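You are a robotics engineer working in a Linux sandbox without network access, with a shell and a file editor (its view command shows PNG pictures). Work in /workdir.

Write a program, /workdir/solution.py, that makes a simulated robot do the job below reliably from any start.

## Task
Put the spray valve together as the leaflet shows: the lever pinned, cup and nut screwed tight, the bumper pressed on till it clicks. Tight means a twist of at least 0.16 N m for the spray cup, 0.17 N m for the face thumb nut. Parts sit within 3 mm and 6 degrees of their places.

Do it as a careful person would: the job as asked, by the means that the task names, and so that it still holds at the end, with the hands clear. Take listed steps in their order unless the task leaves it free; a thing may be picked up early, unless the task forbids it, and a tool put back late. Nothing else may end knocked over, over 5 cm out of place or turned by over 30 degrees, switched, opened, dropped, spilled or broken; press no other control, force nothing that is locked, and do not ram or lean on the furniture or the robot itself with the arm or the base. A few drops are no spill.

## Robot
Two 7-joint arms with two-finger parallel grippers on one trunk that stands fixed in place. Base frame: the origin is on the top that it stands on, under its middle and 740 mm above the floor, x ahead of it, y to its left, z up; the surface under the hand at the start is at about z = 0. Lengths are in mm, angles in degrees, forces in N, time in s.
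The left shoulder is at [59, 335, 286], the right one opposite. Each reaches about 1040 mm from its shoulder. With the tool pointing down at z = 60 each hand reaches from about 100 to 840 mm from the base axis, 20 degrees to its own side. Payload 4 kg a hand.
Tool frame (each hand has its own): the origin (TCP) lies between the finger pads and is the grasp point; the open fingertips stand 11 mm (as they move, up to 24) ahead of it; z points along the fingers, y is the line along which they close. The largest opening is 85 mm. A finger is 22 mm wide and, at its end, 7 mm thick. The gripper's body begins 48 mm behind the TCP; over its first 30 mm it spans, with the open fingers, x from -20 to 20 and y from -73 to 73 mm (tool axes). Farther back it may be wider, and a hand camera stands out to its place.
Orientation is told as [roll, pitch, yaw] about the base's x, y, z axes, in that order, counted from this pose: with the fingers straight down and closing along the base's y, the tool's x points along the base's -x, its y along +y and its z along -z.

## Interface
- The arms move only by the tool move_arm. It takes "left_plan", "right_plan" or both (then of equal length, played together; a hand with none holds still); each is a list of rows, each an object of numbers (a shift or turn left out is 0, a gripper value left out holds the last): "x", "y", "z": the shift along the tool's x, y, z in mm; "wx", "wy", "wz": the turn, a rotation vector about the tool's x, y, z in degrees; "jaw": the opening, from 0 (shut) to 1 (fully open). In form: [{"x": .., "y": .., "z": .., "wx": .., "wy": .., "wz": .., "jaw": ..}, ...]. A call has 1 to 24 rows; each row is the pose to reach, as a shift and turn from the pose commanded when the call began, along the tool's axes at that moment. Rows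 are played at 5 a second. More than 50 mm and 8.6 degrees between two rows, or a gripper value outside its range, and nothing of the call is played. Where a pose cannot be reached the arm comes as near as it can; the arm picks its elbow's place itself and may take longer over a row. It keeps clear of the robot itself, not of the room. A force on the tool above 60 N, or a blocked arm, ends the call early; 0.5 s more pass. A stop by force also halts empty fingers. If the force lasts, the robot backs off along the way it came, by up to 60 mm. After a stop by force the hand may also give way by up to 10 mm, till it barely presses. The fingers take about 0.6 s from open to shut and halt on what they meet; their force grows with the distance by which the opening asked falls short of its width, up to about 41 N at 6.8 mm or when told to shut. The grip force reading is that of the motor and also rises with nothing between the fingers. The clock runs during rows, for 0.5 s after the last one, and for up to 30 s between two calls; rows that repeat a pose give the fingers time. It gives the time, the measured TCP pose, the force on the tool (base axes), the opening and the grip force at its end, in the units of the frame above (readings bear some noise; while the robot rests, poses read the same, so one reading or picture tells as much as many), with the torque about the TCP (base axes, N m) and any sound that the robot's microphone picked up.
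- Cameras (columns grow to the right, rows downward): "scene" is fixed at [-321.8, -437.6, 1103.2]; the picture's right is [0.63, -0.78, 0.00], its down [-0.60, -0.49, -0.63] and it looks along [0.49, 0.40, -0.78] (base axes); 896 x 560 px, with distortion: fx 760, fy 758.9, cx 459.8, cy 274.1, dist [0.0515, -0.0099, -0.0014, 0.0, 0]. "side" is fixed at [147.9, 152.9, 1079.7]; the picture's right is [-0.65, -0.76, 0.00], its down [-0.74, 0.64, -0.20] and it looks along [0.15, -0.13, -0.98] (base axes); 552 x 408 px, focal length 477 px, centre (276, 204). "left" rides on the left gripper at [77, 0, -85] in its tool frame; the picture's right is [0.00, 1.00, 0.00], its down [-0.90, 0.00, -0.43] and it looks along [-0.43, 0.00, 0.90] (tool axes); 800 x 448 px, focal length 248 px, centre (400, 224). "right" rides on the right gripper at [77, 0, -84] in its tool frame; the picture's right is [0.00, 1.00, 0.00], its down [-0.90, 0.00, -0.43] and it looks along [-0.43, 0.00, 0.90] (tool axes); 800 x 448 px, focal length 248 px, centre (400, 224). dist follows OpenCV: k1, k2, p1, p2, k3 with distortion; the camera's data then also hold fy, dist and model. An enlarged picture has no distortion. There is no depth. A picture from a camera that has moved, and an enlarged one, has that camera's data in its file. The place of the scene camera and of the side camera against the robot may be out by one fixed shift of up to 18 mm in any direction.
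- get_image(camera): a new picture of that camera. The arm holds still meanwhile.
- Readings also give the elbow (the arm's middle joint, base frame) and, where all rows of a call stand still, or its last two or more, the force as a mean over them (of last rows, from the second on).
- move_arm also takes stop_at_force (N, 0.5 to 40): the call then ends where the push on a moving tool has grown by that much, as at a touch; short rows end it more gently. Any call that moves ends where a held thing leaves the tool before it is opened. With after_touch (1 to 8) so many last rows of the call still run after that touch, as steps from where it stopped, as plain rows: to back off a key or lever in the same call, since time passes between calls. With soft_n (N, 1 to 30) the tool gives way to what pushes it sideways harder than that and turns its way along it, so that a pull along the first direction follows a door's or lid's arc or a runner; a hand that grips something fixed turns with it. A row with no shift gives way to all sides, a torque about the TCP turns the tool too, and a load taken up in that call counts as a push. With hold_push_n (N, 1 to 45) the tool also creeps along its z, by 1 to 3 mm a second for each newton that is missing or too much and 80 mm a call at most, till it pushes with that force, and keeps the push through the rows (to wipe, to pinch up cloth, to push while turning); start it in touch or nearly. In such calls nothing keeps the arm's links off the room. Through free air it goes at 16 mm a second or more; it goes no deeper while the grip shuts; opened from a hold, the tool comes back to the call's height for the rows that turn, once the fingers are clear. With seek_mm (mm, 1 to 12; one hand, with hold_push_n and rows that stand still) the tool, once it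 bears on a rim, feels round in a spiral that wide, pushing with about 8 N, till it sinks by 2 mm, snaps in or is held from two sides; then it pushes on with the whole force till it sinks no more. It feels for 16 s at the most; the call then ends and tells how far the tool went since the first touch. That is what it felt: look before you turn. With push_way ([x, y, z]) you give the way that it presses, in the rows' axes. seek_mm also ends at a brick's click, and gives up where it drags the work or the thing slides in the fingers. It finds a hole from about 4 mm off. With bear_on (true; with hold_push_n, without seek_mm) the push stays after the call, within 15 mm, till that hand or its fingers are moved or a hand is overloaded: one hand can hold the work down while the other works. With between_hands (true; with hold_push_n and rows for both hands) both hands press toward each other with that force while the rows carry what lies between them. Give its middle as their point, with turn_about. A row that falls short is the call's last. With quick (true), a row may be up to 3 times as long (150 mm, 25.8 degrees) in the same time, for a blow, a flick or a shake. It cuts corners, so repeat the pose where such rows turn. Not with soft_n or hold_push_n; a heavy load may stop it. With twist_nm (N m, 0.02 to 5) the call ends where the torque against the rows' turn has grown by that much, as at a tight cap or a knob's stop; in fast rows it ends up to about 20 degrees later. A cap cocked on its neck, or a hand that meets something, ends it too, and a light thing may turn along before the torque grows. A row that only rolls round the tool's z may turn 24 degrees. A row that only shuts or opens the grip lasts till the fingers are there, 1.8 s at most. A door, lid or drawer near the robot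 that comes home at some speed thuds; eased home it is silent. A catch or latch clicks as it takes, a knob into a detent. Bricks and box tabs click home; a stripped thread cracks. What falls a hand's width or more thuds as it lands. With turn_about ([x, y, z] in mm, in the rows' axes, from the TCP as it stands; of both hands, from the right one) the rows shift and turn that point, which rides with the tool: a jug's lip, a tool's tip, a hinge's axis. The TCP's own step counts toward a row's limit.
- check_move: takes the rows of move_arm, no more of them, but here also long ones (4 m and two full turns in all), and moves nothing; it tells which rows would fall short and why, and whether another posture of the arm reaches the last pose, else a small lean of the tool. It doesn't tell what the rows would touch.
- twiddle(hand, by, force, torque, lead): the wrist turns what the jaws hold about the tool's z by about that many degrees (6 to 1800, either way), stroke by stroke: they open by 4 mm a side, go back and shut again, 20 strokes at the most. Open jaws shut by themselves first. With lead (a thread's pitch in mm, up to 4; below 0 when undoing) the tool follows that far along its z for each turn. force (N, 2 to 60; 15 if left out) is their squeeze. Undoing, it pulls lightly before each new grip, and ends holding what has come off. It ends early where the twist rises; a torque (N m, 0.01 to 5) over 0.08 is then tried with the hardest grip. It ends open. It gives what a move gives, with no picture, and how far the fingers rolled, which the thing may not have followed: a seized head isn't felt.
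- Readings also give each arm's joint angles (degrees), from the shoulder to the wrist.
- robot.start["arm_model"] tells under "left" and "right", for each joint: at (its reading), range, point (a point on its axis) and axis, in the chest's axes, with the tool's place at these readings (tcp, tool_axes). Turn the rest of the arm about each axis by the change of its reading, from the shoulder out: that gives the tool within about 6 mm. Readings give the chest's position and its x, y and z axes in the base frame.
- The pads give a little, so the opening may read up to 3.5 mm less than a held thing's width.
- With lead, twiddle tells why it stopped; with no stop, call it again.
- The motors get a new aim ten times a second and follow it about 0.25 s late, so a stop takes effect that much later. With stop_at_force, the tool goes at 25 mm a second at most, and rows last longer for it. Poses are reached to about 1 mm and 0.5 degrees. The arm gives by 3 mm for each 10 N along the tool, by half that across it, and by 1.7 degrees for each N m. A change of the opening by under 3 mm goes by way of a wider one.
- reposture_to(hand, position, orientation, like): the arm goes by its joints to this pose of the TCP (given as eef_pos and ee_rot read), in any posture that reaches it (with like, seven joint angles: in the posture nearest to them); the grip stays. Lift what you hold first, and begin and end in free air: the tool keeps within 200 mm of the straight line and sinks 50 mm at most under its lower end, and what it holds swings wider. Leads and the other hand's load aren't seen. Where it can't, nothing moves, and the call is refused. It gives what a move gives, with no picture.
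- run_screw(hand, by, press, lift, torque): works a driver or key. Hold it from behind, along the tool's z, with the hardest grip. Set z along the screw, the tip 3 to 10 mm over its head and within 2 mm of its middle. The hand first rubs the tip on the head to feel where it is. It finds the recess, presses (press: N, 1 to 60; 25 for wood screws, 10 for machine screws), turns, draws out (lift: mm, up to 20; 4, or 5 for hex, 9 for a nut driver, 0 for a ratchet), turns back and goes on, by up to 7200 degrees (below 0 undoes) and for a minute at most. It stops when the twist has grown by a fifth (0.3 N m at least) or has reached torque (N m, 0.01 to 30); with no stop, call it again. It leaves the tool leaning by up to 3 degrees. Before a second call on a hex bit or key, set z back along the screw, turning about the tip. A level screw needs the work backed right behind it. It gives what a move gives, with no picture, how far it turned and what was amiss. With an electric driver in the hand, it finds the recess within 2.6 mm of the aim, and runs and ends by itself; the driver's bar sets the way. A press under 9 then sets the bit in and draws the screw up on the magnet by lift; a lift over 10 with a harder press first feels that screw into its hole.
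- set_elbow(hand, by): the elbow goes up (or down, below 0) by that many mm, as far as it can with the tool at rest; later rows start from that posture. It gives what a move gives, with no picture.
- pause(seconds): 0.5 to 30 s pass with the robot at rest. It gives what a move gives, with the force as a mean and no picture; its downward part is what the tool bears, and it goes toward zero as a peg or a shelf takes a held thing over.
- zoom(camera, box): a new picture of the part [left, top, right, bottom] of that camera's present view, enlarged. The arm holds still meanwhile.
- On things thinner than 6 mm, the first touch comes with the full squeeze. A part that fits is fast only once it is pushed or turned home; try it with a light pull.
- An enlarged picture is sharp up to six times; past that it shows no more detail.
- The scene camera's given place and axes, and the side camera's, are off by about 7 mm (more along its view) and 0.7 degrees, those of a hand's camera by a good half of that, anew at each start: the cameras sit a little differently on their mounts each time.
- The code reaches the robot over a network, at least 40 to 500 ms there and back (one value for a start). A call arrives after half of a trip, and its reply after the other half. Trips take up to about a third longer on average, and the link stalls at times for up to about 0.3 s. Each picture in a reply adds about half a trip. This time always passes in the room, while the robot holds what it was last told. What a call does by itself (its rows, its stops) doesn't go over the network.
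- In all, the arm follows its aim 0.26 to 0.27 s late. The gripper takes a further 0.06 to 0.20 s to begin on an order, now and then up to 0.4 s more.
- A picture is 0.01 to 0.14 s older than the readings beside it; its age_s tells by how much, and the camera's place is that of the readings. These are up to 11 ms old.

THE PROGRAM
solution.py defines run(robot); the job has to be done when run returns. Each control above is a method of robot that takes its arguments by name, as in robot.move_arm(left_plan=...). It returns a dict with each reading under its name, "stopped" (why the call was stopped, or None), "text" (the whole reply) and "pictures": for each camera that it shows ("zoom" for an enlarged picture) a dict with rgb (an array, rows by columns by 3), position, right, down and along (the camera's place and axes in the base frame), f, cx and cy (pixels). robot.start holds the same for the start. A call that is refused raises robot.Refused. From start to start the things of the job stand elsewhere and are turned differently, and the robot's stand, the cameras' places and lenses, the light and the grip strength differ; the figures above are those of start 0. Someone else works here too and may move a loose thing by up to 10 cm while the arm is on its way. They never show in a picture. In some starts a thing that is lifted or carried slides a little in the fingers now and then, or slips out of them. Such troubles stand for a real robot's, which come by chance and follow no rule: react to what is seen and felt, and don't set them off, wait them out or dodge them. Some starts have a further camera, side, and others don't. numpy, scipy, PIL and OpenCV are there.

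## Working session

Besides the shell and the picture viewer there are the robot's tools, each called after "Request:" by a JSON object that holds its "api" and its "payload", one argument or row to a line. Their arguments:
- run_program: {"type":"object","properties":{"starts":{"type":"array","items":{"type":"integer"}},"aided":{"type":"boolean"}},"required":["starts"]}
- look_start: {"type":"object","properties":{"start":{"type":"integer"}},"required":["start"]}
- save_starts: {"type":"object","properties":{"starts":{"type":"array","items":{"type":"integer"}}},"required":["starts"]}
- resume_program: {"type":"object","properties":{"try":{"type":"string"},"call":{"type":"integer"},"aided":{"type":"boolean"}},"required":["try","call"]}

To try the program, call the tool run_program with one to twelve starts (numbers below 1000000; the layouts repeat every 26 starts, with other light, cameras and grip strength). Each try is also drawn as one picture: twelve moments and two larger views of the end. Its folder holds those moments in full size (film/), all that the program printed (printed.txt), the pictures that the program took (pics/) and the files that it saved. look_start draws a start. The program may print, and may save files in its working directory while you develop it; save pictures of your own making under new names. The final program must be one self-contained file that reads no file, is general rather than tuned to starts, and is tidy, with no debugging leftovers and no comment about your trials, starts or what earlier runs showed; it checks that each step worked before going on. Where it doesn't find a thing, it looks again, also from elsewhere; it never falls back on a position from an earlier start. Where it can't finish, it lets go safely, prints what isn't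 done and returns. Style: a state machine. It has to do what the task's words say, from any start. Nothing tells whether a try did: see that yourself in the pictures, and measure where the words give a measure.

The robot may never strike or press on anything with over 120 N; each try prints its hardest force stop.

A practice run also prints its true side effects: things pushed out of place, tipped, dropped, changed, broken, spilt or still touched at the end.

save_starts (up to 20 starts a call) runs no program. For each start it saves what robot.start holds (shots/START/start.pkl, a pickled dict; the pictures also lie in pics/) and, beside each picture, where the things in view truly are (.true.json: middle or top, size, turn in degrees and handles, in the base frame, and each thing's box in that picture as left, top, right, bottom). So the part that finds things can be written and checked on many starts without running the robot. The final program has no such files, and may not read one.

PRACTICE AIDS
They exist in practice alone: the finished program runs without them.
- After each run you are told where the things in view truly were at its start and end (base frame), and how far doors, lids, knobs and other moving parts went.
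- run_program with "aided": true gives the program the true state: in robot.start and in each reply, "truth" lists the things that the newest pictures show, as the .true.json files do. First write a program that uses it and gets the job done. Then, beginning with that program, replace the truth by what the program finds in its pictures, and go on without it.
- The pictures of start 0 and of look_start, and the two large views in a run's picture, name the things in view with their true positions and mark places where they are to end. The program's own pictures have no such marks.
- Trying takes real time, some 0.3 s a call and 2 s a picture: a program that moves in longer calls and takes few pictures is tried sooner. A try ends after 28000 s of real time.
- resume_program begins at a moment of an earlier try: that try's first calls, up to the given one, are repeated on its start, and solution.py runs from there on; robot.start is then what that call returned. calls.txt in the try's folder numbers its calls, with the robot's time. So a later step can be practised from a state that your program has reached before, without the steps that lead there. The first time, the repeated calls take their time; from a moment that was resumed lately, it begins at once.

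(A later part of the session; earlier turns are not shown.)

```bash
cd /workdir; cat src/f_*.py src/g_*.py src/h_*.py
```

```text
# ------------------------------------------------------------------ shapes
# A shape is a list of pieces, each a flat outline that is either turned on a lathe or drawn out to a prism.

ALONG_X, ALONG_Y = turn(Y, 90.0) @ turn(Z, 90.0), turn(X, -90.0) @ turn(Z, -90.0)


class Piece:
    """Something with edges to be seen, which also hides what lies behind it."""
    GRID = 8.0
    paint = "plain"

    def __init__(self, outline, T, weight):
        self.outline, self.pose, self.weight = np.array(outline, float), T, weight
        self.inverse = inverse(T)
        self.origin = self.outline.min(0) - 1.0
        self.mask = np.zeros(((np.ptp(self.outline, axis=0) + 2.0) * self.GRID).astype(int)[::-1], np.uint8)
        cv2.fillPoly(self.mask, [np.round((self.outline - self.origin) * self.GRID).astype(np.int32)], 1)
        self.mask = cv2.erode(self.mask, np.ones((3, 3), np.uint8))

    def within(self, u, v):
        columns = np.clip((u - self.origin[0]) * self.GRID + 0.5, 0, self.mask.shape[1] - 1).astype(int)
        rows = np.clip((v - self.origin[1]) * self.GRID + 0.5, 0, self.mask.shape[0] - 1).astype(int)
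        return self.mask[rows, columns] > 0

    @staticmethod
    def stroke(a, b, spacing):
        count = int(norm(b - a) / spacing) + 1
        return np.hstack([a + np.outer((np.arange(count) + 0.5) / count, b - a), np.tile(unit(b - a), (count, 1))])


class Lathe(Piece):
    """Rows of (radius, z, weight of the edge there) turned about z; the last row joins the first."""

    def __init__(self, rows, T=np.eye(4), weight=1.0):
        self.rows = np.array(rows, float)
        super().__init__(np.where(self.rows[:, :2] * [1, 0] + [0, 1] == 0, -1.0, self.rows[:, :2]), T, weight)

    def holds(self, p):
        return self.within(np.hypot(p[..., 0], p[..., 1]), p[..., 2])

    def edges(self, eye, spacing):
        for (r, z, weight), (r2, z2, _) in zip(self.rows, np.roll(self.rows, -1, 0)):
            if r > 0:
                a = np.linspace(0, 2 * np.pi, int(2 * np.pi * r / spacing) + 8, endpoint=False)
                yield np.stack([r * np.cos(a), r * np.sin(a), z + 0 * a, -np.sin(a), np.cos(a), 0 * a], 1), weight
            if min(r, r2) > 0 and z2 - z > 1.5 and self.weight > 0:
                graze = (r + (eye[2] - z) * (r2 - r) / (z2 - z)) / max(np.hypot(*eye[:2]), 1e-6)
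                for side in (-1, 1) if abs(graze) < 0.9 else ():
                    out = heading(bearing(eye) + side * np.degrees(np.arccos(graze)))
                    yield self.stroke(r * out + z * Z, r2 * out + z2 * Z, spacing), self.weight


class Hoop(Lathe):
    """A ring of round wire."""

    def __init__(self, radius, wire):
        super().__init__([(radius + wire * heading(a)[0], wire * heading(a)[1], 0) for a in range(0, 360, 30)])
        self.radius, self.wire = radius, wire

    def edges(self, eye, spacing):
        out = np.array([heading(a) for a in np.arange(0, 360, np.degrees(spacing / self.radius))])
        along = np.cross(Z, out)
        aside = unit(np.cross(along, eye - self.radius * out))
        return ((np.hstack([self.radius * out + side * self.wire * aside, along]), 1.0) for side in (-1, 1))


class Prism(Piece):
    """An outline in x and y drawn out from one z to another."""

    def __init__(self, outline, first, last, T=np.eye(4), weight=1.0):
        super().__init__(outline, T, weight)
        self.ends = first, last

    def holds(self, p):
        return self.within(p[..., 0], p[..., 1]) & (p[..., 2] > self.ends[0] + 0.15) & (p[..., 2] < self.ends[1] - 0.15)

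    def edges(self, eye, spacing):
        corners = np.hstack([self.outline, np.zeros((len(self.outline), 1))])
        for before, a, b in zip(np.roll(corners, 1, 0), corners, np.roll(corners, -1, 0)) if self.weight > 0 else ():
            for z in self.ends:
                yield self.stroke(a + z * Z, b + z * Z, spacing), self.weight
            if angle_between(a - before, b - a) > 35.0:
                yield self.stroke(a + self.ends[0] * Z, a + self.ends[1] * Z, spacing), self.weight


class Wire(Piece):
    """Bare edges, each given by its two ends."""

    def __init__(self, ends):
        self.ends = np.array(ends, float).reshape(-1, 2, 3)
        super().__init__(self.ends.reshape(-1, 3)[:, :2], np.eye(4), 1.0)

    def holds(self, p):
        return np.zeros(p.shape[:-1], bool)

    def edges(self, eye, spacing):
        return ((self.stroke(a, b, spacing), 1.0) for a, b in self.ends)


def brick(low, high, T=np.eye(4), weight=1.0):
    return Prism([low[:2], (high[0], low[1]), high[:2], (low[0], high[1])], low[2], high[2], T, weight)


def polygon(sides, across):
    """A regular outline with a flat toward +x."""
    return [across / 2 / np.cos(np.pi / sides) * heading((k + 0.5) * 360.0 / sides)[:2] for k in range(sides)]


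def tube(inner, outer, first, last, T=np.eye(4), weight=1.0):
    return Lathe([(inner, first, weight), (outer, first, weight), (outer, last, weight), (inner, last, weight)], T, weight)


def painted(paint, piece):
    piece.paint = paint
    return piece


SIGHT_STEPS = np.cumsum(0.45 * 1.09 ** np.arange(44))


def hidden(points, eye, scenery):
    """Which points the eye cannot see; scenery: pairs of a shape and its pose."""
    reach = np.linalg.norm(eye - points, axis=1)[:, None, None]
    steps = points[:, None] + np.minimum(SIGHT_STEPS[:, None], reach - 15.0) * unit(eye - points)[:, None]
    covered = np.zeros(len(points), bool)
    for shape, T in scenery:
        for piece in shape:
            covered |= piece.holds(carry(piece.inverse @ inverse(T), steps)).any(1)
    return covered


def contour(shape, T, view, spacing, scenery=()):
    """The edges of a shape that a view should show: points and directions in the shape's frame, weights, edge numbers."""
    found = []
    for piece in shape:
        for strokes, weight in piece.edges(carry(piece.inverse @ inverse(T), view.eye), spacing):
            found.append(np.hstack([carry(piece.pose, strokes[:, :3]), strokes[:, 3:] @ piece.pose[:3, :3].T,
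                                    np.tile([weight, len(found)], (len(strokes), 1))]))
    found = np.vstack(found)
    found = found[(found[:, 6] > 0) & view.contains(view.project(carry(T, found[:, :3])), 4.0)]
    found = found[~hidden(carry(T, found[:, :3]), view.eye, [(shape, T), *scenery])]
    return found[:, :3], found[:, 3:6], found[:, 6], found[:, 7].astype(int)


# ----------------------------------------------------------------- fitting

class Edges:
    """The edges of a picture at about one scale (in pixels)."""
    BINS = 8

    def __init__(self, rgb, blur):
        lab = cv2.cvtColor(rgb.astype(np.float32) / 255.0, cv2.COLOR_RGB2Lab)
        lab[..., 0] *= 70.0 / max(float(np.percentile(lab[::4, ::4, 0], 90)), 35.0)
        smooth = cv2.GaussianBlur(lab, (0, 0), blur)
        gain = 2.5 * np.hypot(blur, 1.0) / 8.0
        self.slopes = [cv2.Sobel(smooth, cv2.CV_32F, *order, scale=gain) for order in ((1, 0), (0, 1))]

    @staticmethod
    def merit(contrast):
        return contrast ** 2 / (contrast ** 2 + 5.0 ** 2) * (0.7 + 0.3 * np.minimum(contrast / 30.0, 1.0))

    def across(self, pixels, normals, reach):
        """For each pixel, the offsets of the edges that cross its normal and their merits."""
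        offsets = np.arange(-reach - 1, reach + 2, dtype=float)
        places = pixels[:, None] + offsets[:, None] * normals[:, None]
        du, dv = (sample(slope, places) for slope in self.slopes)
        nu, nv = normals[:, None, :1], normals[:, None, 1:]
        strength, sideways = np.linalg.norm(du * nu + dv * nv, axis=2), np.linalg.norm(dv * nu - du * nv, axis=2)
        low, middle, high = strength[:, :-2], strength[:, 1:-1], strength[:, 2:]
        peak = (middle >= low) & (middle > high) & (middle > 1.5 * sideways[:, 1:-1])
        fine = 0.5 * (high - low) / np.maximum(2 * middle - low - high, 1e-6)
        return offsets[1:-1] + np.clip(fine, -0.5, 0.5), self.merit(middle) * peak

    def nearness(self, spread):
        """For each direction of a normal, a map that is high near edges of that direction."""
        du, dv = self.slopes
        uu, uv, vv = (du * du).sum(2), (du * dv).sum(2), (dv * dv).sum(2)
        angle = 0.5 * np.arctan2(2 * uv, uu - vv)
        strength = np.sqrt(0.5 * (uu + vv + np.hypot(2 * uv, uu - vv)))
        u, v = np.meshgrid(*(np.arange(n, dtype=np.float32) for n in strength.shape[::-1]))
        beside = [cv2.remap(strength, u + s * np.cos(angle), v + s * np.sin(angle), cv2.INTER_LINEAR) for s in (-1, 1)]
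        ridge = self.merit(strength) * (strength >= np.maximum(*beside))
        size = 2 * int(round(spread / 2)) + 1
        maps = []
        for k in range(self.BINS):
            fitting = ridge * (np.abs(np.cos(angle - np.pi * k / self.BINS)) > np.cos(np.radians(20.0)))
            grown = cv2.dilate(fitting.astype(np.float32), cv2.getStructuringElement(cv2.MORPH_ELLIPSE, (size, size)))
            maps.append(cv2.GaussianBlur(grown, (0, 0), 0.3 * spread + 0.3))
        return np.array(maps)


def nudged(T, frame, amounts):
    """T shifted (first three amounts) and turned (last three) in the axes of frame, about its origin."""
    return frame @ placed(turn(amounts[3:]), amounts[:3]) @ inverse(frame) @ T


def scale_at(view, point):
    """Pixels for each mm at a point."""
    return view.focal[0] / max((point - view.eye) @ view.pose[:3, 2], 20.0)


def normals_of(view, points, directions):
    pixels = view.project(points)
    along = view.project(points + 0.05 * directions) - pixels
    return pixels, unit(along)[:, ::-1] * [1, -1]


def pixel_rates(view, points, frame):
    """How the points' pixels move with each of the six amounts of nudged()."""
    pixels = view.project(points)
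    return np.stack([(view.project(carry(nudged(np.eye(4), frame, 0.05 * e), points)) - pixels) / 0.05
                     for e in np.eye(6)], -1)


class Fit:
    """A shape laid onto some views. spans: how far it may be off, in the six amounts of nudged()."""

    def __init__(self, shape, T, views, spans, frame=None, scenery=(), grain=0.25):
        self.shape, self.views, self.scenery = shape, views, scenery
        self.start, self.frame = T, T if frame is None else frame
        self.spans, self.amounts = np.array(spans, float), np.zeros(6)
        self.size = max(np.ptp(piece.outline, axis=0).max() for piece in shape)
        self.scales = [scale_at(view, self.frame[:3, 3]) for view in views]
        self.grains = [max(grain * scale, 1.0) for scale in self.scales]
        self.edges = [Edges(view.rgb, np.clip(0.4 * g, 0.8, 2.5)) for view, g in zip(views, self.grains)]
        tries = [self.refine(amounts) for amounts in self.search()]
        self.support, self.amounts, self.shares = max(tries, key=lambda t: t[0] - 0.02 * self.strain(t[1]))
        self.pose = nudged(T, self.frame, self.amounts)

    def strain(self, amounts):
        return np.sum((amounts / np.maximum(self.spans, 1e-6)) ** 2, -1)

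    def contours(self, T, coarse=1.0):
        return [contour(self.shape, T, view, coarse * max(self.size / 60.0, 3.0 / scale),
                        [*self.scenery, *fingers_in(view)]) for view, scale in zip(self.views, self.scales)]

    def search(self):
        """The few most promising amounts within the spans."""
        looks = []
        for view, (points, directions, weights, _) in zip(self.views, self.contours(self.start, 1.6)):
            points = carry(self.start, points)
            pixels, normals = normals_of(view, points, directions @ self.start[:3, :3].T)
            bins = np.round(np.arctan2(normals[:, 1], normals[:, 0]) / np.pi * Edges.BINS).astype(int) % Edges.BINS
            looks.append((pixels, pixel_rates(view, points, self.frame), bins, weights))
        rates = np.vstack([look[1].reshape(-1, 6) / g for look, g in zip(looks, self.grains)])
        if len(rates) < 16:
            return [self.amounts]
        _, sizes, modes = np.linalg.svd(rates * self.spans / np.sqrt(len(rates) / 2), full_matrices=False)
        spread = 1.5
        while np.prod(2 * np.floor(1.1 * sizes / spread) + 1) > 5000:
            spread *= 1.15
        axes = [spread / size * np.arange(-n, n + 1) for size, n in zip(sizes + 1e-9, np.floor(1.1 * sizes / spread))]
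        grid = np.stack(np.meshgrid(*axes, indexing="ij"), -1)
        amounts = grid.reshape(-1, 6) @ modes * self.spans
        scores, total = np.zeros(len(amounts)), sum(look[3].sum() for look in looks)
        for view, edges, g, (pixels, rates, bins, weights) in zip(self.views, self.edges, self.grains, looks):
            maps = edges.nearness(spread * g)
            places = np.clip(pixels + np.tensordot(amounts, rates, (1, 2)) + 0.5, 0, view.size - 1).astype(int)
            scores += maps[bins, places[..., 1], places[..., 0]] @ weights / total
        scores = (scores - 0.02 * self.strain(amounts)).reshape(grid.shape[:-1])
        peaks = np.flatnonzero(scores == ndimage.maximum_filter(scores, 3, mode="nearest"))
        self.spread = spread
        return amounts[peaks[np.argsort(-scores.ravel()[peaks])[:3]]]

    def refine(self, amounts):
        """Pull the contour onto the nearest edges; gives the support, the amounts and each view's support."""
        amounts, spread = amounts.copy(), getattr(self, "spread", 1.5)
        for stage, slack in enumerate(np.geomspace(max(spread, 1.5), 0.8, 4)):
            T = nudged(self.start, self.frame, amounts)
            if stage in (0, 2):
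                contours = self.contours(T)
            rates, offsets, merits, weights, owners = [], [], [], [], []
            for index, (view, edges, g) in enumerate(zip(self.views, self.edges, self.grains)):
                points, directions, weight, _ = contours[index]
                points = carry(T, points)
                pixels, normals = normals_of(view, points, directions @ T[:3, :3].T)
                offset, merit = edges.across(pixels, normals, int(3 * slack * max(self.grains)) + 1)
                rates.append(np.einsum("nk,nkj->nj", normals, pixel_rates(view, points, self.frame)) / g)
                offsets.append(offset / g), merits.append(merit), weights.append(weight)
                owners.append(np.full(len(points), index))
            rates, offsets, merits, weights, owners = map(np.concatenate, (rates, offsets, merits, weights, owners))
            if len(rates) < 8:
                return 0.0, amounts, np.zeros(len(self.views))
            step, each = np.zeros(6), np.arange(len(rates))
            for _ in range(5):
                pulls = merits * np.exp(-0.5 * ((offsets - (rates @ step)[:, None]) / slack) ** 2)
                best = pulls.argmax(1)
                pull = pulls[each, best] * weights * (40.0 / weights.sum() / slack ** 2)
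                stiffness = 1.0 / np.maximum(self.spans, 1e-6) ** 2
                step = np.linalg.solve(rates.T @ (rates * pull[:, None]) + np.diag(stiffness),
                                       rates.T @ (pull * offsets[each, best]) - stiffness * amounts)
            amounts += step
        held = pulls[each, best] * weights
        shares = [held[owners == k].sum() / max(weights[owners == k].sum(), 1e-6) for k in range(len(self.views))]
        return float(held.sum() / weights.sum()), amounts, np.array(shares)


def fingers(tool, opening):
    """A hand's fingers, as scenery."""
    return [(FINGER, tool @ turn(Z, side) @ shift(0.0, opening / 2, tip_reach(opening))) for side in (0.0, 180.0)]


def fingers_in(view):
    return [] if view.opening is None else fingers(view.tool, view.opening)


FINGER = [Prism([(-0.3, 0.5), (9, 0.5), (9, -5), (14, -9), (16, -30), (36, -50), (36, -75), (-0.3, -75)], -11.8, 11.8, ALONG_X)]

GRIPPER_EDGES = np.array([
    [11.0, -49.2, -1.7, 11.0, -49.21, -25.62], [10.83, -44.19, 5.36, 10.85, -44.22, -25.6],
    [9.23, -50.43, 10.12, 9.45, -44.44, 9.76], [-11.0, -42.65, 6.01, -11.0, -42.65, -25.57],
    [-11.97, -45.77, -25.56, -12.07, -42.95, -25.45], [9.89, -14.81, -48.14, 9.91, -7.7, -48.14],
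    [9.88, -7.02, -48.37, 9.96, -0.67, -50.12], [6.8, -56.2, -11.12, 6.64, -56.34, -22.52],
    [6.84, -48.5, -26.16, 6.61, -44.7, -25.97], [6.73, -54.3, 4.66, 6.41, -56.4, 0.46]])


def mount_error(view):
    """How a hand's camera sits on its mount, from a view of its own open gripper; with the fit's support."""
    gripper = [Wire([GRIPPER_EDGES, GRIPPER_EDGES * [1, -1, 1, 1, -1, 1]])]
    view.pose, view.opening, tool = view.given, None, view.given @ inverse(MOUNT)
    frame = placed(view.given, tool[:3, 3])
    rough = max((Fit(gripper, nudged(tool, frame, np.array([0, 0, depth, 0, 0, 0.0])), [view], [6, 10, 3, 0.3, 0.3, 0.3],
                     frame, grain=0.5) for depth in range(-15, 16, 5)), key=lambda fit: fit.support)
    fine = Fit(gripper, rough.pose, [view], [1.5, 1.5, 3, 1, 1, 1], frame, grain=0.15)
    return inverse(view.given) @ tool @ inverse(fine.pose) @ view.given, fine.support


# ------------------------------------------------------------------- parts

class Part:
    """A thing to be found. rests: the ways it can lie, as turns of its frame; the first is the usual one."""

    def __init__(self, name, shape, rests=(np.eye(4),), round_about=None, levels=(0.0, 4.0), yaws=(-180.0, 180.0)):
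        self.name, self.shape, self.round_about, self.levels, self.yaws = name, shape, round_about, levels, yaws
        self.outlines = [carry(piece.pose, np.vstack([strokes[:, :3] for strokes, _ in piece.edges(1e4 * Z, 4.0)]))
                         for piece in shape]
        self.skin, self.hulls = np.vstack(self.outlines), self.outlines
        self.low, self.high = self.skin.min(0), self.skin.max(0)
        self.middle = (self.low + self.high) / 2
        self.radius = float(np.linalg.norm(self.skin - self.middle, axis=1).max())
        self.rests = [raised(R, -self.foot(R)) for R in rests]

    def foot(self, T):
        return float(carry(T, self.skin)[:, 2].min())

    def centre(self, T):
        return carry(T, self.middle)

    def has_yaw(self, T):
        """Whether turning it about the vertical changes its look."""
        return self.round_about is None or abs(T[2, :3] @ self.round_about) < 0.9

    def nearest_rest(self, T):
        """The part lying on the table at the origin, turned as nearly as it can be as in T."""
        if self.round_about is None:
            up = max((R[2, :3] for R in self.rests), key=lambda up: up @ T[2, :3])
        else:
            rise = T[2, :3] @ self.round_about
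            flat = unit(T[2, :3] - rise * self.round_about)
            up = np.sign(rise) * self.round_about if abs(rise) > 0.7 else flat
        R = swing(T[:3, :3] @ up, Z) @ placed(T, 0.0)
        return raised(R, -self.foot(R))

    def solids(self, T):
        if self.round_about is Z:
            return [post(T, self.high[0], self.low[2], self.high[2])]
        return [block(T, outline.min(0), outline.max(0)) for outline in self.outlines]


def bar(a, b, width, height, weight=1.0):
    a, b = np.array(a), np.array(b)
    aside = unit(b - a)[::-1] * [-1, 1] * width / 2
    return Prism([a - aside, b - aside, b + aside, a + aside], -height / 2, height / 2, weight=weight)


def sheet_lines(*lines):
    return Wire([carry(shift(z=5.0) @ turn(Y, 30.0), [(0, a, b), (0, c, d)]) for a, b, c, d in lines])


HINGE, BORE, SPIGOT_TOP = np.array([38.0, 0.0, 158.0]), np.array([26.0, 0.0, 131.3]), 179.8
LEVER_EYE = shift(52.4, 9.2)
UPRIGHT, UPSIDE_DOWN, LYING = np.eye(4), turn(Y, 180.0), turn(Y, 90.0)

LEAFLET = Part("leaflet", [sheet_lines(
    (-210, -1, 210, -1), (-200, 5, 200, 5), (-200, 94, 200, 94), *((y, 5, y, 94) for y in (-200, -41, 120, 200)),
    (-163, 10, -77, 10), (-163, 81, -77, 81), (-163, 10, -163, 81), (-77, 10, -77, 81))], levels=(4.0,), yaws=(-12.0, 12.0))
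LEAFLET.hulls = [np.array([(x, y, z) for x, z in ((0, 0), (155, 270)) for y in (-210, 210)])]
TRAY = Part("tray", [painted("grey", brick([-170, -130, 0], [170, 130, 13]))], levels=(0.0,), yaws=(-90.0, 90.0))
BODY = Part("valve body", [
    brick([-74.5, -59.8, 0], [74.5, 59.8, 18.5]),
    painted("black", Lathe([(0, 28, 0), (14.8, 28, 0.3), (14.8, 115, 0), (0, 115, 0)])),
    brick([-14.5, -14.5, 115], [1, 14.5, 147], weight=0.2), brick([-14.5, -14.5, 147], [14.5, 14.5, 156.5], weight=0.2),
    Lathe([(9, 156, 0), (13.4, 156, 0), (13.4, 168, 0.5), (9, 168, 0)], weight=0.5),
    painted("brass", Lathe([(7.1, 166, 0), (10.9, 166, 0), (10.9, 168, 1), (10.9, 179.3, 1.5), (7.1, 179.7, 1.5)], weight=1.5)),
    Lathe([(7.2, 2, 0), (14.9, 2, 0), (14.9, 25.3, 1), (7.2, 25.7, 1)], shift(z=BORE[2]) @ ALONG_X),
    *(tube(3.8, 7.7, y, y + 3.6, shift(*HINGE) @ ALONG_Y) for y in (-12.3, 8.7)),
    *(brick([14, y, 151.8], [32, y + 3.6, 164.2], weight=0.6) for y in (-12.3, 8.7))], levels=(0.0,))
RING = Part("hold-open ring", [Hoop(39.4, 2.3)], round_about=Z, levels=(0.0, 12.0))
CARTRIDGE = Part("valve cartridge", [
    Lathe([(0, -18, 0), (3.8, -18, 0.5), (4.5, -17.3, 0), (4.5, -12, 0), (0, -12, 0)], ALONG_X, 0.6),
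    painted("brass", Prism(polygon(6, 18.0), -12, -4, ALONG_X @ turn(Z, 30.0))),
    painted("brass", Lathe([(0, -4, 0), (6.9, -4, 0.5), (6.9, 7.8, 0.7), (6.9, 9.7, 0.7), (6.9, 17, 0), (5.9, 18, 1),
                            (0, 18, 0)], ALONG_X))], round_about=X, levels=(0.0, 10.0))
PIN = Part("pivot pin", [
    painted("black", Prism(polygon(8, 15.5), -23.7, -6, ALONG_X)),
    Lathe([(0, -6, 0), (3, -6, 0.5), (3, 21, 0), (1.85, 24.1, 1), (0, 24.1, 0)], ALONG_X)], round_about=X, levels=(0.0, 10.0))
LEVER = Part("squeeze lever", [
    painted("green", bar((-59.9, -12.6), (-9.9, -8.7), 9.7, 15.4)), bar((-9.9, -8.7), (16.1, 3.5), 4.3, 14.0, 0.7),
    bar((16.1, 3.5), (49.3, 4.0), 4.3, 14.0, 0.7), tube(3.2, 8.0, -7.5, 7.5, LEVER_EYE)],
    (UPRIGHT, turn(X, 180.0)), levels=(0.0, 12.0))
STRAINER = Part("mesh strainer", [
    painted("brass", tube(0, 6.5, 0, 1.8, weight=0.5)), Lathe([(5.5, 1.8, 0), (6.3, 1.8, 0.1), (6.3, 11.7, 0), (5.5, 11.7, 0)]),
    painted("brass", Lathe([(5, 11.7, 0), (6.55, 11.7, 0.3), (6.55, 13.4, 1), (5, 13.4, 1)]))], (UPRIGHT, LYING, UPSIDE_DOWN), Z)
RESTRICTOR = Part("flow restrictor", [painted("orange", tube(1.5, 6.5, 0, 9.6))], (UPRIGHT, LYING), Z)
CUP = Part("spray cup", [
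    Lathe([(11.5, 0, 0.5), (15, 0, 0.5), (15, 12.4, 0), (26.85, 12.4, 0.5), (26.85, 15.3, 1), (24, 15.3, 0), (24, 27.5, 1),
           (21.15, 27.5, 1), (21.15, 18.6, 0.4), (0, 18.6, 0), (0, 12, 0), (11.5, 12, 0)]),
    painted("brass", Lathe([(0, 18.6, 0), (2.9, 18.6, 0), (2.9, 44.9, 1), (2.1, 45.7, 1), (0, 45.7, 0)]))], round_about=Z)
GASKET = Part("face gasket", [painted("red", tube(14, 19.95, 0, 5.3))], round_about=Z, levels=(0.0, 12.0))
FACE = Part("spray face", [painted("white", Lathe([(3.4, 0, 1), (19.85, 0, 0.5), (19.85, 11.2, 1), (3.4, 11.2, 2.5)]))],
            (UPRIGHT, LYING), Z)
NUT = Part("face thumb nut", [painted("brass", Lathe([(3.3, 0, 1), (8, 0, 0.5), (8, 5.1, 0), (12, 5.1, 1), (12, 16, 1),
                                                      (3.3, 16, 1)]))], (UPRIGHT, LYING, UPSIDE_DOWN), Z)
BUMPER = Part("rubber bumper", [painted("green", tube(24.6, 29.0, 0, 21.5))], (UPRIGHT, LYING), Z)
```

```bash
cd /workdir; cat src/i_*.py src/j_*.py src/k_*.py
```

```text
# ----------------------------------------------------------------- finding

PAINTS = ("plain", "white", "grey", "black", "green", "red", "orange", "brass")


def paint_maps(rgb, whole=None):
    """For each paint, how much each pixel looks like it (0 to 1); whole: the picture that rgb is a piece of."""
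    hue, saturation, value = cv2.split(cv2.cvtColor(cv2.blur(rgb, (2, 2)).astype(np.float32), cv2.COLOR_RGB2HSV))
    bright = np.percentile((rgb if whole is None else whole)[::6, ::6].max(2), 85)

    def ramp(x, nothing, full):
        return np.clip((x - nothing) / (full - nothing), 0.0, 1.0)

    def tint(first, last):
        return vivid * ramp(np.abs(wrap(hue - (first + last) / 2)), (last - first) / 2 + 4.0, (last - first) / 2)

    vivid = ramp(saturation, 0.28, 0.42) * ramp(value, 15.0, 30.0)
    plain = 1.0 - vivid
    return [plain, plain * ramp(value, 0.6 * bright, 0.8 * bright), plain * ramp(value, 0.8 * bright, 0.7 * bright),
            plain * ramp(value, 90.0, 60.0), tint(125, 170), tint(-10, 10), tint(12, 27), tint(34, 64)]


def surface(part, T, eye, count=26):
    """Where sight lines on a grid over the part meet it, the paint there (-1 where they pass by) and their gaps to it."""
    centre = part.centre(T)
    along = unit(centre - eye)
    across = swing(Z, along)[:3, :2]
    flat = (carry(T, part.skin) - centre) @ across
    margin = 0.2 * np.ptp(flat, axis=0).min() + 2.0
    low, high = flat.min(0) - margin, flat.max(0) + margin
    step = np.sqrt(np.prod(high - low)) / count
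    grid = np.stack(np.meshgrid(*(np.arange(a, b, step) for a, b in zip(low, high))), -1)
    targets = centre + grid.reshape(-1, 2) @ across.T
    depths = np.linspace(-part.radius, part.radius, int(np.clip(2.0 * part.radius, 30, 120)))
    steps = targets[:, None] + depths[:, None] * unit(targets - eye)[:, None]
    paints = np.full(steps.shape[:2], -1)
    for piece in part.shape:
        paints[piece.holds(carry(piece.inverse @ inverse(T), steps))] = PAINTS.index(piece.paint)
    each, first = np.arange(len(steps)), (paints >= 0).argmax(1)
    paints = paints[each, first]
    gaps = ndimage.distance_transform_edt(paints.reshape(grid.shape[:2]) < 0).ravel() * step
    near = gaps <= max(margin, step)
    return np.where(paints[:, None] >= 0, steps[each, first], targets)[near], paints[near], gaps[near]


def paint_tests(paints, gaps):
    """Rows of (point, paint, weight): each paint should lie where the part shows it, a vivid one not beside it."""
    tests = []
    for paint in np.unique(paints[paints >= 0]):
        inside, beside = np.flatnonzero(paints == paint), np.flatnonzero(gaps > 1.0)
        share = 1.0 if paint == 0 else 2.0
        tests += [(k, paint, share / len(inside)) for k in inside]
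        tests += [(k, paint, -share / len(beside)) for k in beside if PAINTS[paint] not in ("plain", "white")]
    tests = np.array(tests or [(0, 0, 1.0)])
    return tests[:, 0].astype(int), tests[:, 1].astype(int), tests[:, 2] / np.maximum(tests[:, 2], 0).sum()


def likeness(part, T, view, scenery=()):
    """How well a view's colours agree with the part at a pose (1 at best)."""
    points, paints, gaps = surface(part, T, view.eye)
    seen = view.contains(view.project(points)) & ~hidden(points, view.eye, [*scenery, *fingers_in(view)])
    if not np.any(paints[seen] >= 0):
        return 1.0 if np.all(paints < 0) else 0.0
    index, paint, weights = paint_tests(paints[seen], gaps[seen])
    values = np.array([sample(image, view.project(points[seen])) for image in view.paints])
    return float(max(values[paint, index] @ weights, 0.0))


class Chart:
    """A view redrawn as if its camera had looked straight down, ready to be searched; pixel: its size on the table."""
    BORDER = 100

    def __init__(self, view, pixel):
        self.eye, self.pixel = view.eye, pixel
        corners = view.on_level(np.array([(0, 0), (0, 1), (1, 0), (1, 1)]) * view.size, 0.0)[:, :2]
        self.low = np.maximum(corners.min(0), self.eye[:2] - self.eye[2] * 1.1)
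        high = np.minimum(corners.max(0), self.eye[:2] + self.eye[2] * 1.1)
        x, y = np.meshgrid(*(np.arange(a, b, pixel, dtype=np.float32) for a, b in zip(self.low, high)))
        pixels = view.project(np.stack([x, y, 0 * x], -1)).astype(np.float32)
        self.inside = view.contains(pixels)
        soft = cv2.GaussianBlur(view.rgb, (0, 0), max(0.4 * pixel * view.focal[0] / self.eye[2], 0.3))
        rgb = cv2.remap(soft, pixels, None, cv2.INTER_LINEAR, borderMode=cv2.BORDER_REPLICATE)
        maps = (*Edges(rgb, 0.8).nearness(3.0), *paint_maps(rgb))
        self.maps = np.array([np.pad(np.uint8(255.0 * m * self.inside), self.BORDER) for m in maps])

    def template(self, part, T):
        """Points that stand for a part seen from above: on edges (with their normals), then on paints; their weights."""
        above = View({"position": part.centre(T) * [1, 1, 0] + self.eye[2] * Z, "right": X, "down": -Y, "along": -Z,
                      "f": 100.0, "cx": 200.0, "cy": 200.0, "rgb": np.zeros((400, 400, 3))})
        points, directions, weights, _ = contour(part.shape, T, above, part.radius / 25.0)
        keep = np.linspace(0, len(points) - 1, min(len(points), 72)).astype(int)
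        normals = np.array([bearing(d) + 90.0 for d in directions[keep] @ T[:3, :3].T])
        spots, paints, gaps = surface(part, T, above.eye, 13)
        index, paint, shares = paint_tests(paints, gaps)
        weights = np.concatenate([weights[keep] / weights[keep].sum(), 0.6 * shares]) / 1.6 / 255.0
        return np.vstack([carry(T, points[keep]), spots[index]]), normals, Edges.BINS + paint, weights.astype(np.float32)

    def scan(self, part, rest, allowed, count=4):
        """The likeliest poses of a part that lies so, with scores; allowed tells of places whether it may be there."""
        rest = shift(*-part.centre(rest)[:2], np.mean(part.levels)) @ rest
        points, normals, paints, weights = self.template(part, rest)
        gains = self.eye[2] / (self.eye[2] - points[:, 2:]) / self.pixel
        wanted = self.inside.copy()
        for paint in np.unique(paints[paints >= Edges.BINS + PAINTS.index("black")]):
            found = cv2.erode(self.maps[paint], np.ones((2, 2)))[self.BORDER:-self.BORDER, self.BORDER:-self.BORDER]
            wanted &= cv2.dilate(found, np.ones((2 * int(part.radius / self.pixel) + 1,) * 2)) > 128
        cells = np.argwhere(wanted[::2, ::2])
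        places = self.eye[:2] + (self.low + 2 * self.pixel * cells[:, ::-1] - self.eye[:2]) / gains.mean() / self.pixel
        free = allowed(np.column_stack([places, np.full(len(places), part.centre(rest)[2])]))
        cells, places = cells[free], places[free]
        if not len(cells):
            return []
        yaws = np.arange(*part.yaws, np.degrees(2.5 * self.pixel / part.radius)) if part.has_yaw(rest) else [0.0]
        strides = np.array([1, self.maps.shape[2]])
        offsets = np.array([np.round(carry(turn(Z, yaw), points)[:, :2] * gains).astype(int) @ strides + self.maps[0].size
                            * np.concatenate([np.round((normals + yaw) / 180.0 * Edges.BINS).astype(int) % Edges.BINS, paints])
                            for yaw in yaws])

        def rate(batch, some):
            bases = (batch[:, None] - self.eye[:2]) * gains[some] + (self.eye[:2] - self.low) / self.pixel + self.BORDER
            bases = np.round(bases).astype(int) @ strides
            return np.stack([self.maps.take(bases + offset[some], mode="clip").astype(np.float32) @ weights[some]
                             for offset in offsets], 1)

        rough = np.concatenate([rate(places[k:k + 2000], slice(0, None, 5)).max(1) for k in range(0, len(places), 2000)])
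        shortlist = np.argsort(-rough)[:2500]
        scores, chosen = rate(places[shortlist], slice(None)), []
        for k in np.argsort(-scores.max(1))[:400]:
            T = shift(*places[shortlist[k]]) @ turn(Z, yaws[scores[k].argmax()]) @ rest
            if len(chosen) < count and all(norm(part.centre(T) - part.centre(U)) > 7.0 * self.pixel for _, U in chosen):
                chosen.append((float(scores[k].max()), T))
        return chosen


class Survey:
    """Some views of the table from above, in which parts are sought."""

    def __init__(self, views):
        self.views, self.charts = views, {}

    def candidates(self, part, rests, allowed, known):
        """Rows of (score, view, pose), the best first; known: parts with their poses, which hide what is behind them."""
        pixel = 0.8 if part.radius < 22.0 or part.round_about is Z else 1.6 if part.radius < 100.0 else 3.2
        found = []
        for view in self.views:
            if (view, pixel) not in self.charts:
                self.charts[view, pixel] = Chart(view, pixel)
            covered = np.zeros(view.size[::-1], np.uint8)
            for other, T in known:
                for outline in other.hulls:
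                    if other is part or carry(T, outline)[:, 2].max() > (20.0 if other.radius > 100.0 else 0.0):
                        cv2.fillConvexPoly(covered, cv2.convexHull(view.project(carry(T, outline)).astype(np.int32)), 1)

            def free(places):
                return allowed(places) & (sample(covered, view.project(places)) == 0)

            found += [(score, view, T) for rest in rests for score, T in self.charts[view, pixel].scan(part, rest, free)]
        return sorted(found, key=lambda row: -row[0]), pixel

    def find(self, part, allowed, known, rests=None):
        """The best sighting of a part: its merit, its pose and the view."""
        best = 0.0, None, None
        found, pixel = self.candidates(part, rests or part.rests[:1], allowed, known)
        for score, view, T in found[:5]:
            if score < 0.8 * found[0][0]:
                break
            for yaw in (0.0, 180.0) if part.has_yaw(T) and np.ptp(part.yaws) > 180.0 else (0.0,):
                frame = shift(*part.centre(T))
                U = about(frame, turn(Z, yaw)) @ T
                spans = [2 * pixel, 2 * pixel, np.ptp(part.levels) / 2, 0, 0, part.has_yaw(T) * 150.0 * pixel / part.radius]
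                window = view.around(carry(U, part.skin), 30)
                window.paints = paint_maps(window.rgb, view.rgb)
                fit = Fit(part.shape, U, [window], spans, frame, grain=max(0.6, 0.4 * pixel))
                merit = fit.support * likeness(part, fit.pose, window)
                best = max(best, (merit, fit.pose, view), key=lambda row: row[0])
        return best


# ------------------------------------------------------------------- grips
# A grip is (penalty, the part's pose, the tool's pose in the part's frame, the opening to come with).

WIDTHS = {BODY: 29.9, RING: 6.5, CARTRIDGE: 21.0, PIN: 15.6, LEVER: 9.9, STRAINER: 13.2, RESTRICTOR: 12.8, CUP: 53.3,
          GASKET: 38.8, FACE: 39.5, NUT: 24.3, BUMPER: 58.7}
# Where the fingertips stand above the foot of a round part, and how much higher they may.
TIP_HEIGHTS = {STRAINER: (7.5, 1.5), RESTRICTOR: (4.5, 1.0), CUP: (8.0, 2.5), GASKET: (2.3, 0.0), FACE: (6.0, 1.0),
               NUT: (6.5, 4.0), BUMPER: (7.0, 6.0)}
# What a part lies on in its tray, as corners of blocks round its middle.
CRADLES = {RING: [([-48, y - 3.5, 0], [48, y + 3.5, 12]) for y in (-18, 18)],
           GASKET: [([-27, y - 3, 0], [27, y + 3, 12]) for y in (-12, 12)],
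           LEVER: [([x - 4, -30, 0], [x + 4, 30, 12]) for x in (-42, 38)],
           PIN: [([-30, -13, 0], [20, 13, 18])], CARTRIDGE: [([-8, -11, 0], [14, 11, 20])]}


def tip(part, x=0.0):
    """A point of the fingers' front edge while they hold a part."""
    return np.array([x, 0.0, tip_reach(WIDTHS[part])])


RING_GRIP = reaching(pointing(180.0, 45.0), tip(RING, -11.0), [0.0, 39.0, -8.3])
# The pin and the cartridge are taken clear of the posts of their cradles; the rows give the lean and the rear corner.
CARTRIDGE_GRIPS, PIN_GRIPS = ([(penalty, reaching(pointing(0.0, lean), tip(part, -11.0), [x, 0.0, z])) for penalty, lean, x, z in rows]
                              for part, rows in ((CARTRIDGE, ((0, 35, -21.0, -12.3), (25, 25, -23.0, -10.8), (25, 50, -14.0, -7.3))),
                                                 (PIN, ((0, 0, -18.5, -5.5), (20, -10, -18.5, -2.5), (45, -20, -18.5, 1.0)))))
LEVER_GRIPS = [turn(X, 90.0 - 90.0 * side) @ reaching(pointing(4.5 * side), tip(LEVER), [-37.5, -10.8 * side, -6.0])
               for side in (1, -1)]
BODY_GRIPS = [placed(pointing(camera), 150.0 * Z) for camera in (0.0, 180.0)]


def leaned(part, grip, lean):
    """An upright grip with the tool leaning about the line along which the fingers close; they reach as low as before."""
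    return grip @ shift(x=11.0 * lean / 45.0) @ about(shift(*tip(part, -11.0 * np.sign(lean))), turn(Y, lean))


def upright_grips(part, T, leans):
    """Grips on a round part that stands, from all sides; a small one may sit off the middle of the pads."""
    (height, spare), width = TIP_HEIGHTS[part], WIDTHS[part]
    asides = (0.0, -4.0, 4.0, -8.0, 8.0) if width < 20.0 else (0.0, -3.0, 3.0)
    grips = [(15.0 * lift + 8.0 * abs(aside) + 3.0 * abs(lean),
              leaned(part, reaching(pointing(0.0), tip(part, aside), (height + lift - min(abs(lean) / 10.0, height - 2.3)) * Z), lean))
             for lift in np.unique([0.0, spare]) for lean in leans for aside in (asides if abs(lean) < 10.0 else (0.0,))]
    return [(penalty + extra, T @ turn(Z, yaw), grip, width + gap)
            for yaw in range(0, 360, 10) for penalty, grip in grips for gap, extra in ((16.0, 0.0), (7.0, 30.0))]


def lying_grips(part, T, grips, lifts):
    """Grips on a long part, also a little higher up and with the fingers less open."""
    up = np.sign(T[2, 2])
    return [(penalty + 15.0 * lift + extra, T, raised(grip, up * lift), WIDTHS[part] + gap)
            for penalty, grip in grips for lift in lifts for gap, extra in ((13.0, 0.0), (7.0, 30.0))]


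def working_grips(part, T):
    """The grips with which a part that lies so can be put straight into its place."""
    if part is BODY:
        return [(0.0, T, grip, WIDTHS[part] + 25.0) for grip in BODY_GRIPS]
    if part is LEVER:
        return lying_grips(part, T, [(-5.0 * lean, leaned(part, LEVER_GRIPS[int(T[2, 2] < 0)], lean)) for lean in (0.0, -5.0, -10.0)],
                           (0.0, 2.0, 4.0))
    if part.round_about is X:
        return lying_grips(part, T, PIN_GRIPS if part is PIN else CARTRIDGE_GRIPS, (0.0, 1.5, 3.0))
    if T[2, 2] < 0.9:
        return []
    if part is RING:
        return [(15.0 * lift, T @ turn(Z, yaw), raised(grip, lift), WIDTHS[part] + 7.5) for yaw in range(0, 360, 10)
                for grip in (RING_GRIP, mirrored(RING_GRIP)) for lift in (0.0, 2.0)]
    return upright_grips(part, T, (0.0, -7.0, 7.0))


def moving_grips(part, T):
    """Further grips, which will do for moving a part to a better place."""
    leans = (0.0, -15.0, 15.0, -30.0, 30.0, -45.0, 45.0)
    if part in TIP_HEIGHTS and T[2, 2] > 0.9:
        return upright_grips(part, T, leans)
    if part is LEVER or part.round_about is X:
        grip = LEVER_GRIPS[int(T[2, 2] < 0)] if part is LEVER else reaching(pointing(0.0), tip(part), [-7.5, 0.0, -5.5])
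        grips = [(2.0 * abs(lean), leaned(part, grip @ turn(Z, by), lean)) for by in (0.0, 180.0) for lean in leans[:5]
                 if part is not PIN or lean * (90.0 - by) <= 0.0]
        return lying_grips(part, T, grips, (0.0, 1.5))
    return working_grips(part, T)


# --------------------------------------------------------------- the bench

LOOSE = (RING, LEVER, BUMPER, CUP, GASKET, FACE, CARTRIDGE, PIN, NUT, RESTRICTOR, STRAINER)
HEAD = Part("valve head", BODY.shape[1:])
# Where the left hand looks from (x, y, z and its camera's bearing), in turn; the right one mirrors it.
STATIONS = ((300, 230, 470, 180), (400, 120, 430, 0), (200, 90, 380, -50), (480, 440, 440, 180), (290, 560, 400, 10))
SURE, DOUBTFUL = 0.3, 0.17


class Sighting:
    """A part laid onto some views, and how well it fits them."""

    def __init__(self, part, T, views, spans, frame=None, scenery=()):
        frame = shift(*part.centre(T)) if frame is None else frame
        fit = Fit(part.shape, T, views, spans, frame, scenery, np.clip(part.radius / 110.0, 0.25, 0.5))
        self.pose, self.support = fit.pose, fit.support
        self.merit = fit.support * np.mean([likeness(part, fit.pose, view, scenery) for view in views])


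class Bench:
    """What is known of the things on the table."""

    def __init__(self, room, hands):
        self.room, self.hands = room, hands
        self.fixtures, self.places, self.fitted, self.mistakes = [], {}, {}, []

    @property
    def body(self):
        return self.places[BODY]

    def assembly(self):
        """The body and the parts on it, each with its pose."""
        return [(BODY, self.body), *((part, self.body @ T) for part, T in self.fitted.items())]

    def in_hand(self):
        return [(hand.part, hand.pose @ hand.held) for hand in self.hands if hand.part]

    def scenery(self, *without):
        """What may hide a part near the body."""
        things = [(part.shape, T) for part, T in self.assembly() + self.in_hand() if part not in without]
        return things + [finger for hand in self.hands if hand.part is PIN for finger in fingers(hand.pose, hand.opening)]

    def note(self, part, T):
        self.places[part] = T
        things = self.assembly() if part is BODY else [(part, T)]
        self.room.things[part.name] = [solid for thing, U in things for solid in thing.solids(U)]

    def forget(self, part):
        self.places.pop(part, None)
        self.room.things.pop(part.name, None)

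    def note_fitted(self, part, T):
        self.forget(part)
        self.fitted[part] = T
        self.note(BODY, self.body)

    def tray_under(self, point):
        return next((T for part, T in self.fixtures if part is TRAY and np.all(np.abs(carry(inverse(T), point)[:2]) < [168, 128])), None)

    def note_cradle(self, part, T):
        tray = self.tray_under(T[:3, 3])
        if part in CRADLES and tray is not None and part.foot(T) > 7.0:
            frame = placed(tray if part.round_about is Z else T, T[:3, 3] * [1, 1, 0])
            self.room.things[part.name + " cradle"] = [block(frame, low, high) for low, high in CRADLES[part]]

    # -- the whole table

    def views_from(self, station):
        views = []
        for hand in self.hands:
            T = placed(pointing(station[3]), station[:3])
            try:
                if station[1] < 200:
                    hand.other.make_way()
                hand.travel(T if hand.side == "left" else mirrored(T))
                views.append(hand.overlook())
            except Trouble as trouble:
                print(trouble)
        return views

    def find_fixtures(self, survey):
        for part, solids in ((LEAFLET, leaflet_solids), (TRAY, tray_solids), (TRAY, tray_solids)):
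            if sum(other is part for other, _ in self.fixtures) < (2 if part is TRAY else 1):
                merit, T, _ = survey.find(part, self.within_reach, self.fixtures)
                if merit > 0.25:
                    self.fixtures.append((part, placed(T, T[:3, 3] * [1, 1, 0])))
                    self.room.things["%s %d" % (part.name, len(self.fixtures))] = solids(self.fixtures[-1][1])
        return len(self.fixtures) == 3

    @staticmethod
    def within_reach(places):
        return (places[:, 0] > -150.0) & (np.hypot(places[:, 0], places[:, 1]) < 900.0)

    def find_part(self, survey, part, known):
        """The merit and the pose of a part's best sighting, set onto what it lies on."""
        def allowed(places):
            wrong = [np.linalg.norm(places[:, :2] - spot[:2], axis=1) < 6.0 for other, spot in self.mistakes if other is part]
            return self.within_reach(places) & (np.sum(wrong, axis=0) < 2)

        best = survey.find(part, allowed, known)
        if len(part.rests) > 1 and best[0] < 0.5:
            best = max(best, survey.find(part, allowed, known, part.rests[1:]), key=lambda row: row[0] - 0.05 * (row is not best))
        merit, T, view = best
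        if T is None:
            return merit, T
        on_tray = part is not BODY and self.tray_under(T[:3, 3]) is not None
        sight = part.centre(T) - view.eye
        return merit, shift(*sight / sight[2] * ((part.levels[1] if on_tray else 0.0) - part.foot(T))) @ T

    def survey(self, needed):
        """Find all that lies about anew, from further stations too until the needed parts are found."""
        held = [part for part, _ in self.in_hand()]
        merits = {part: 0.0 for part in (BODY, *LOOSE) if part not in self.fitted and part not in held}
        for station in STATIONS:
            survey = Survey(self.views_from(station))
            complete = self.find_fixtures(survey)
            for part in [part for part, merit in merits.items() if merit < SURE]:
                known = self.fixtures + self.in_hand() + (self.assembly() if merits.get(BODY, 0.0) >= SURE else [])
                known += [(other, self.places[other]) for other in LOOSE if merits.get(other, 0.0) >= SURE]
                merit, T = self.find_part(survey, part, known)
                if merit > max(merits[part], DOUBTFUL):
                    merits[part] = merit
                    self.note(part, T)
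            if complete and all(merits.get(part, 1.0) >= SURE for part in needed):
                break
        for part in [part for part, merit in merits.items() if merit == 0.0]:
            self.forget(part)

    def free_spots(self, radius, without=()):
        """Places on the bare table with that much room round them, and the room that they have."""
        spots = np.array([(x, y, 8.0) for x in range(160, 601, 15) for y in range(-390, 391, 15)])
        rooms = clearance(spots[:, None], self.room.solids(("table", *without)), radius + 45.0) - radius
        return spots[rooms > 0] * [1, 1, 0], rooms[rooms > 0]

    # -- close up

    def sight(self, part, T, views, spans, frame=None, scenery=(), least=DOUBTFUL):
        sighting = Sighting(part, T, views, spans, frame, scenery)
        if sighting.merit < least:
            raise Trouble("the %s is not seen where it should be" % part.name)
        return sighting.pose

    def sight_loose(self, part, views):
        """Set right the place of a part that lies about."""
        T = self.places[part]
        swivel = part.has_yaw(T) * min(400.0 / part.radius, 10.0)
        scenery = self.scenery(part) if BODY in self.places and part is not BODY else ()
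        try:
            T = self.sight(part, T, views, [6, 6, 4 * (part is not BODY), 0, 0, swivel], scenery=scenery)
        except Trouble:
            self.mistakes.append((part, part.centre(T)))
            raise
        level = part.levels[1] if part is not BODY and self.tray_under(T[:3, 3]) is not None else 0.0
        if abs(part.foot(T) - level) < 2.0 and part.round_about is not X:
            T = self.sight(part, raised(T, level - part.foot(T)), views, [1.5, 1.5, 0, 0, 0, swivel / 4], scenery=scenery)
        self.note(part, T)

    def sight_valve(self, views, reach=4.0):
        """Set the body's place right by the look of its head, or of the cup once that is on it."""
        top = CUP if CUP in self.fitted else HEAD
        T = self.body @ self.fitted.get(top, np.eye(4))
        seen = self.sight(top, T, views, [reach, reach, 0, 0, 0, 3.0 * (top is HEAD)], shift(*self.body[:3, 3] + 160.0 * Z),
                          self.scenery(BODY if top is HEAD else top))
        self.note(BODY, seen @ inverse(T) @ self.body)

    def sight_held(self, hand, views):
        """Set right how the part lies in the fingers, in which it may have slid or turned."""
        part, T = hand.part, hand.pose @ hand.held
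        frame, scenery = hand.pose @ shift(*tip(part) - 5.0 * Z), self.scenery(part) if BODY in self.places else ()
        swing_span = min(2.0, 90.0 / part.radius)
        best = Sighting(part, T, views, [0.7, 0.5, 0.7, 1.0, swing_span, 1.0], frame, scenery)
        for pitches, gain in (((0.0,), 1.1), ((-10.0, 10.0, -22.0, 22.0), 1.15)):
            for pitch in pitches:
                wide = Sighting(part, about(frame, turn(Y, pitch)) @ T, views, [5, 1, 5, 2, 6, 2], frame, scenery)
                best = wide if wide.merit > gain * best.merit else best
            if best.merit > 0.35:
                break
        if best.merit < DOUBTFUL:
            raise Trouble("the %s is not seen in the fingers" % part.name)
        hand.held = inverse(hand.pose) @ best.pose
```

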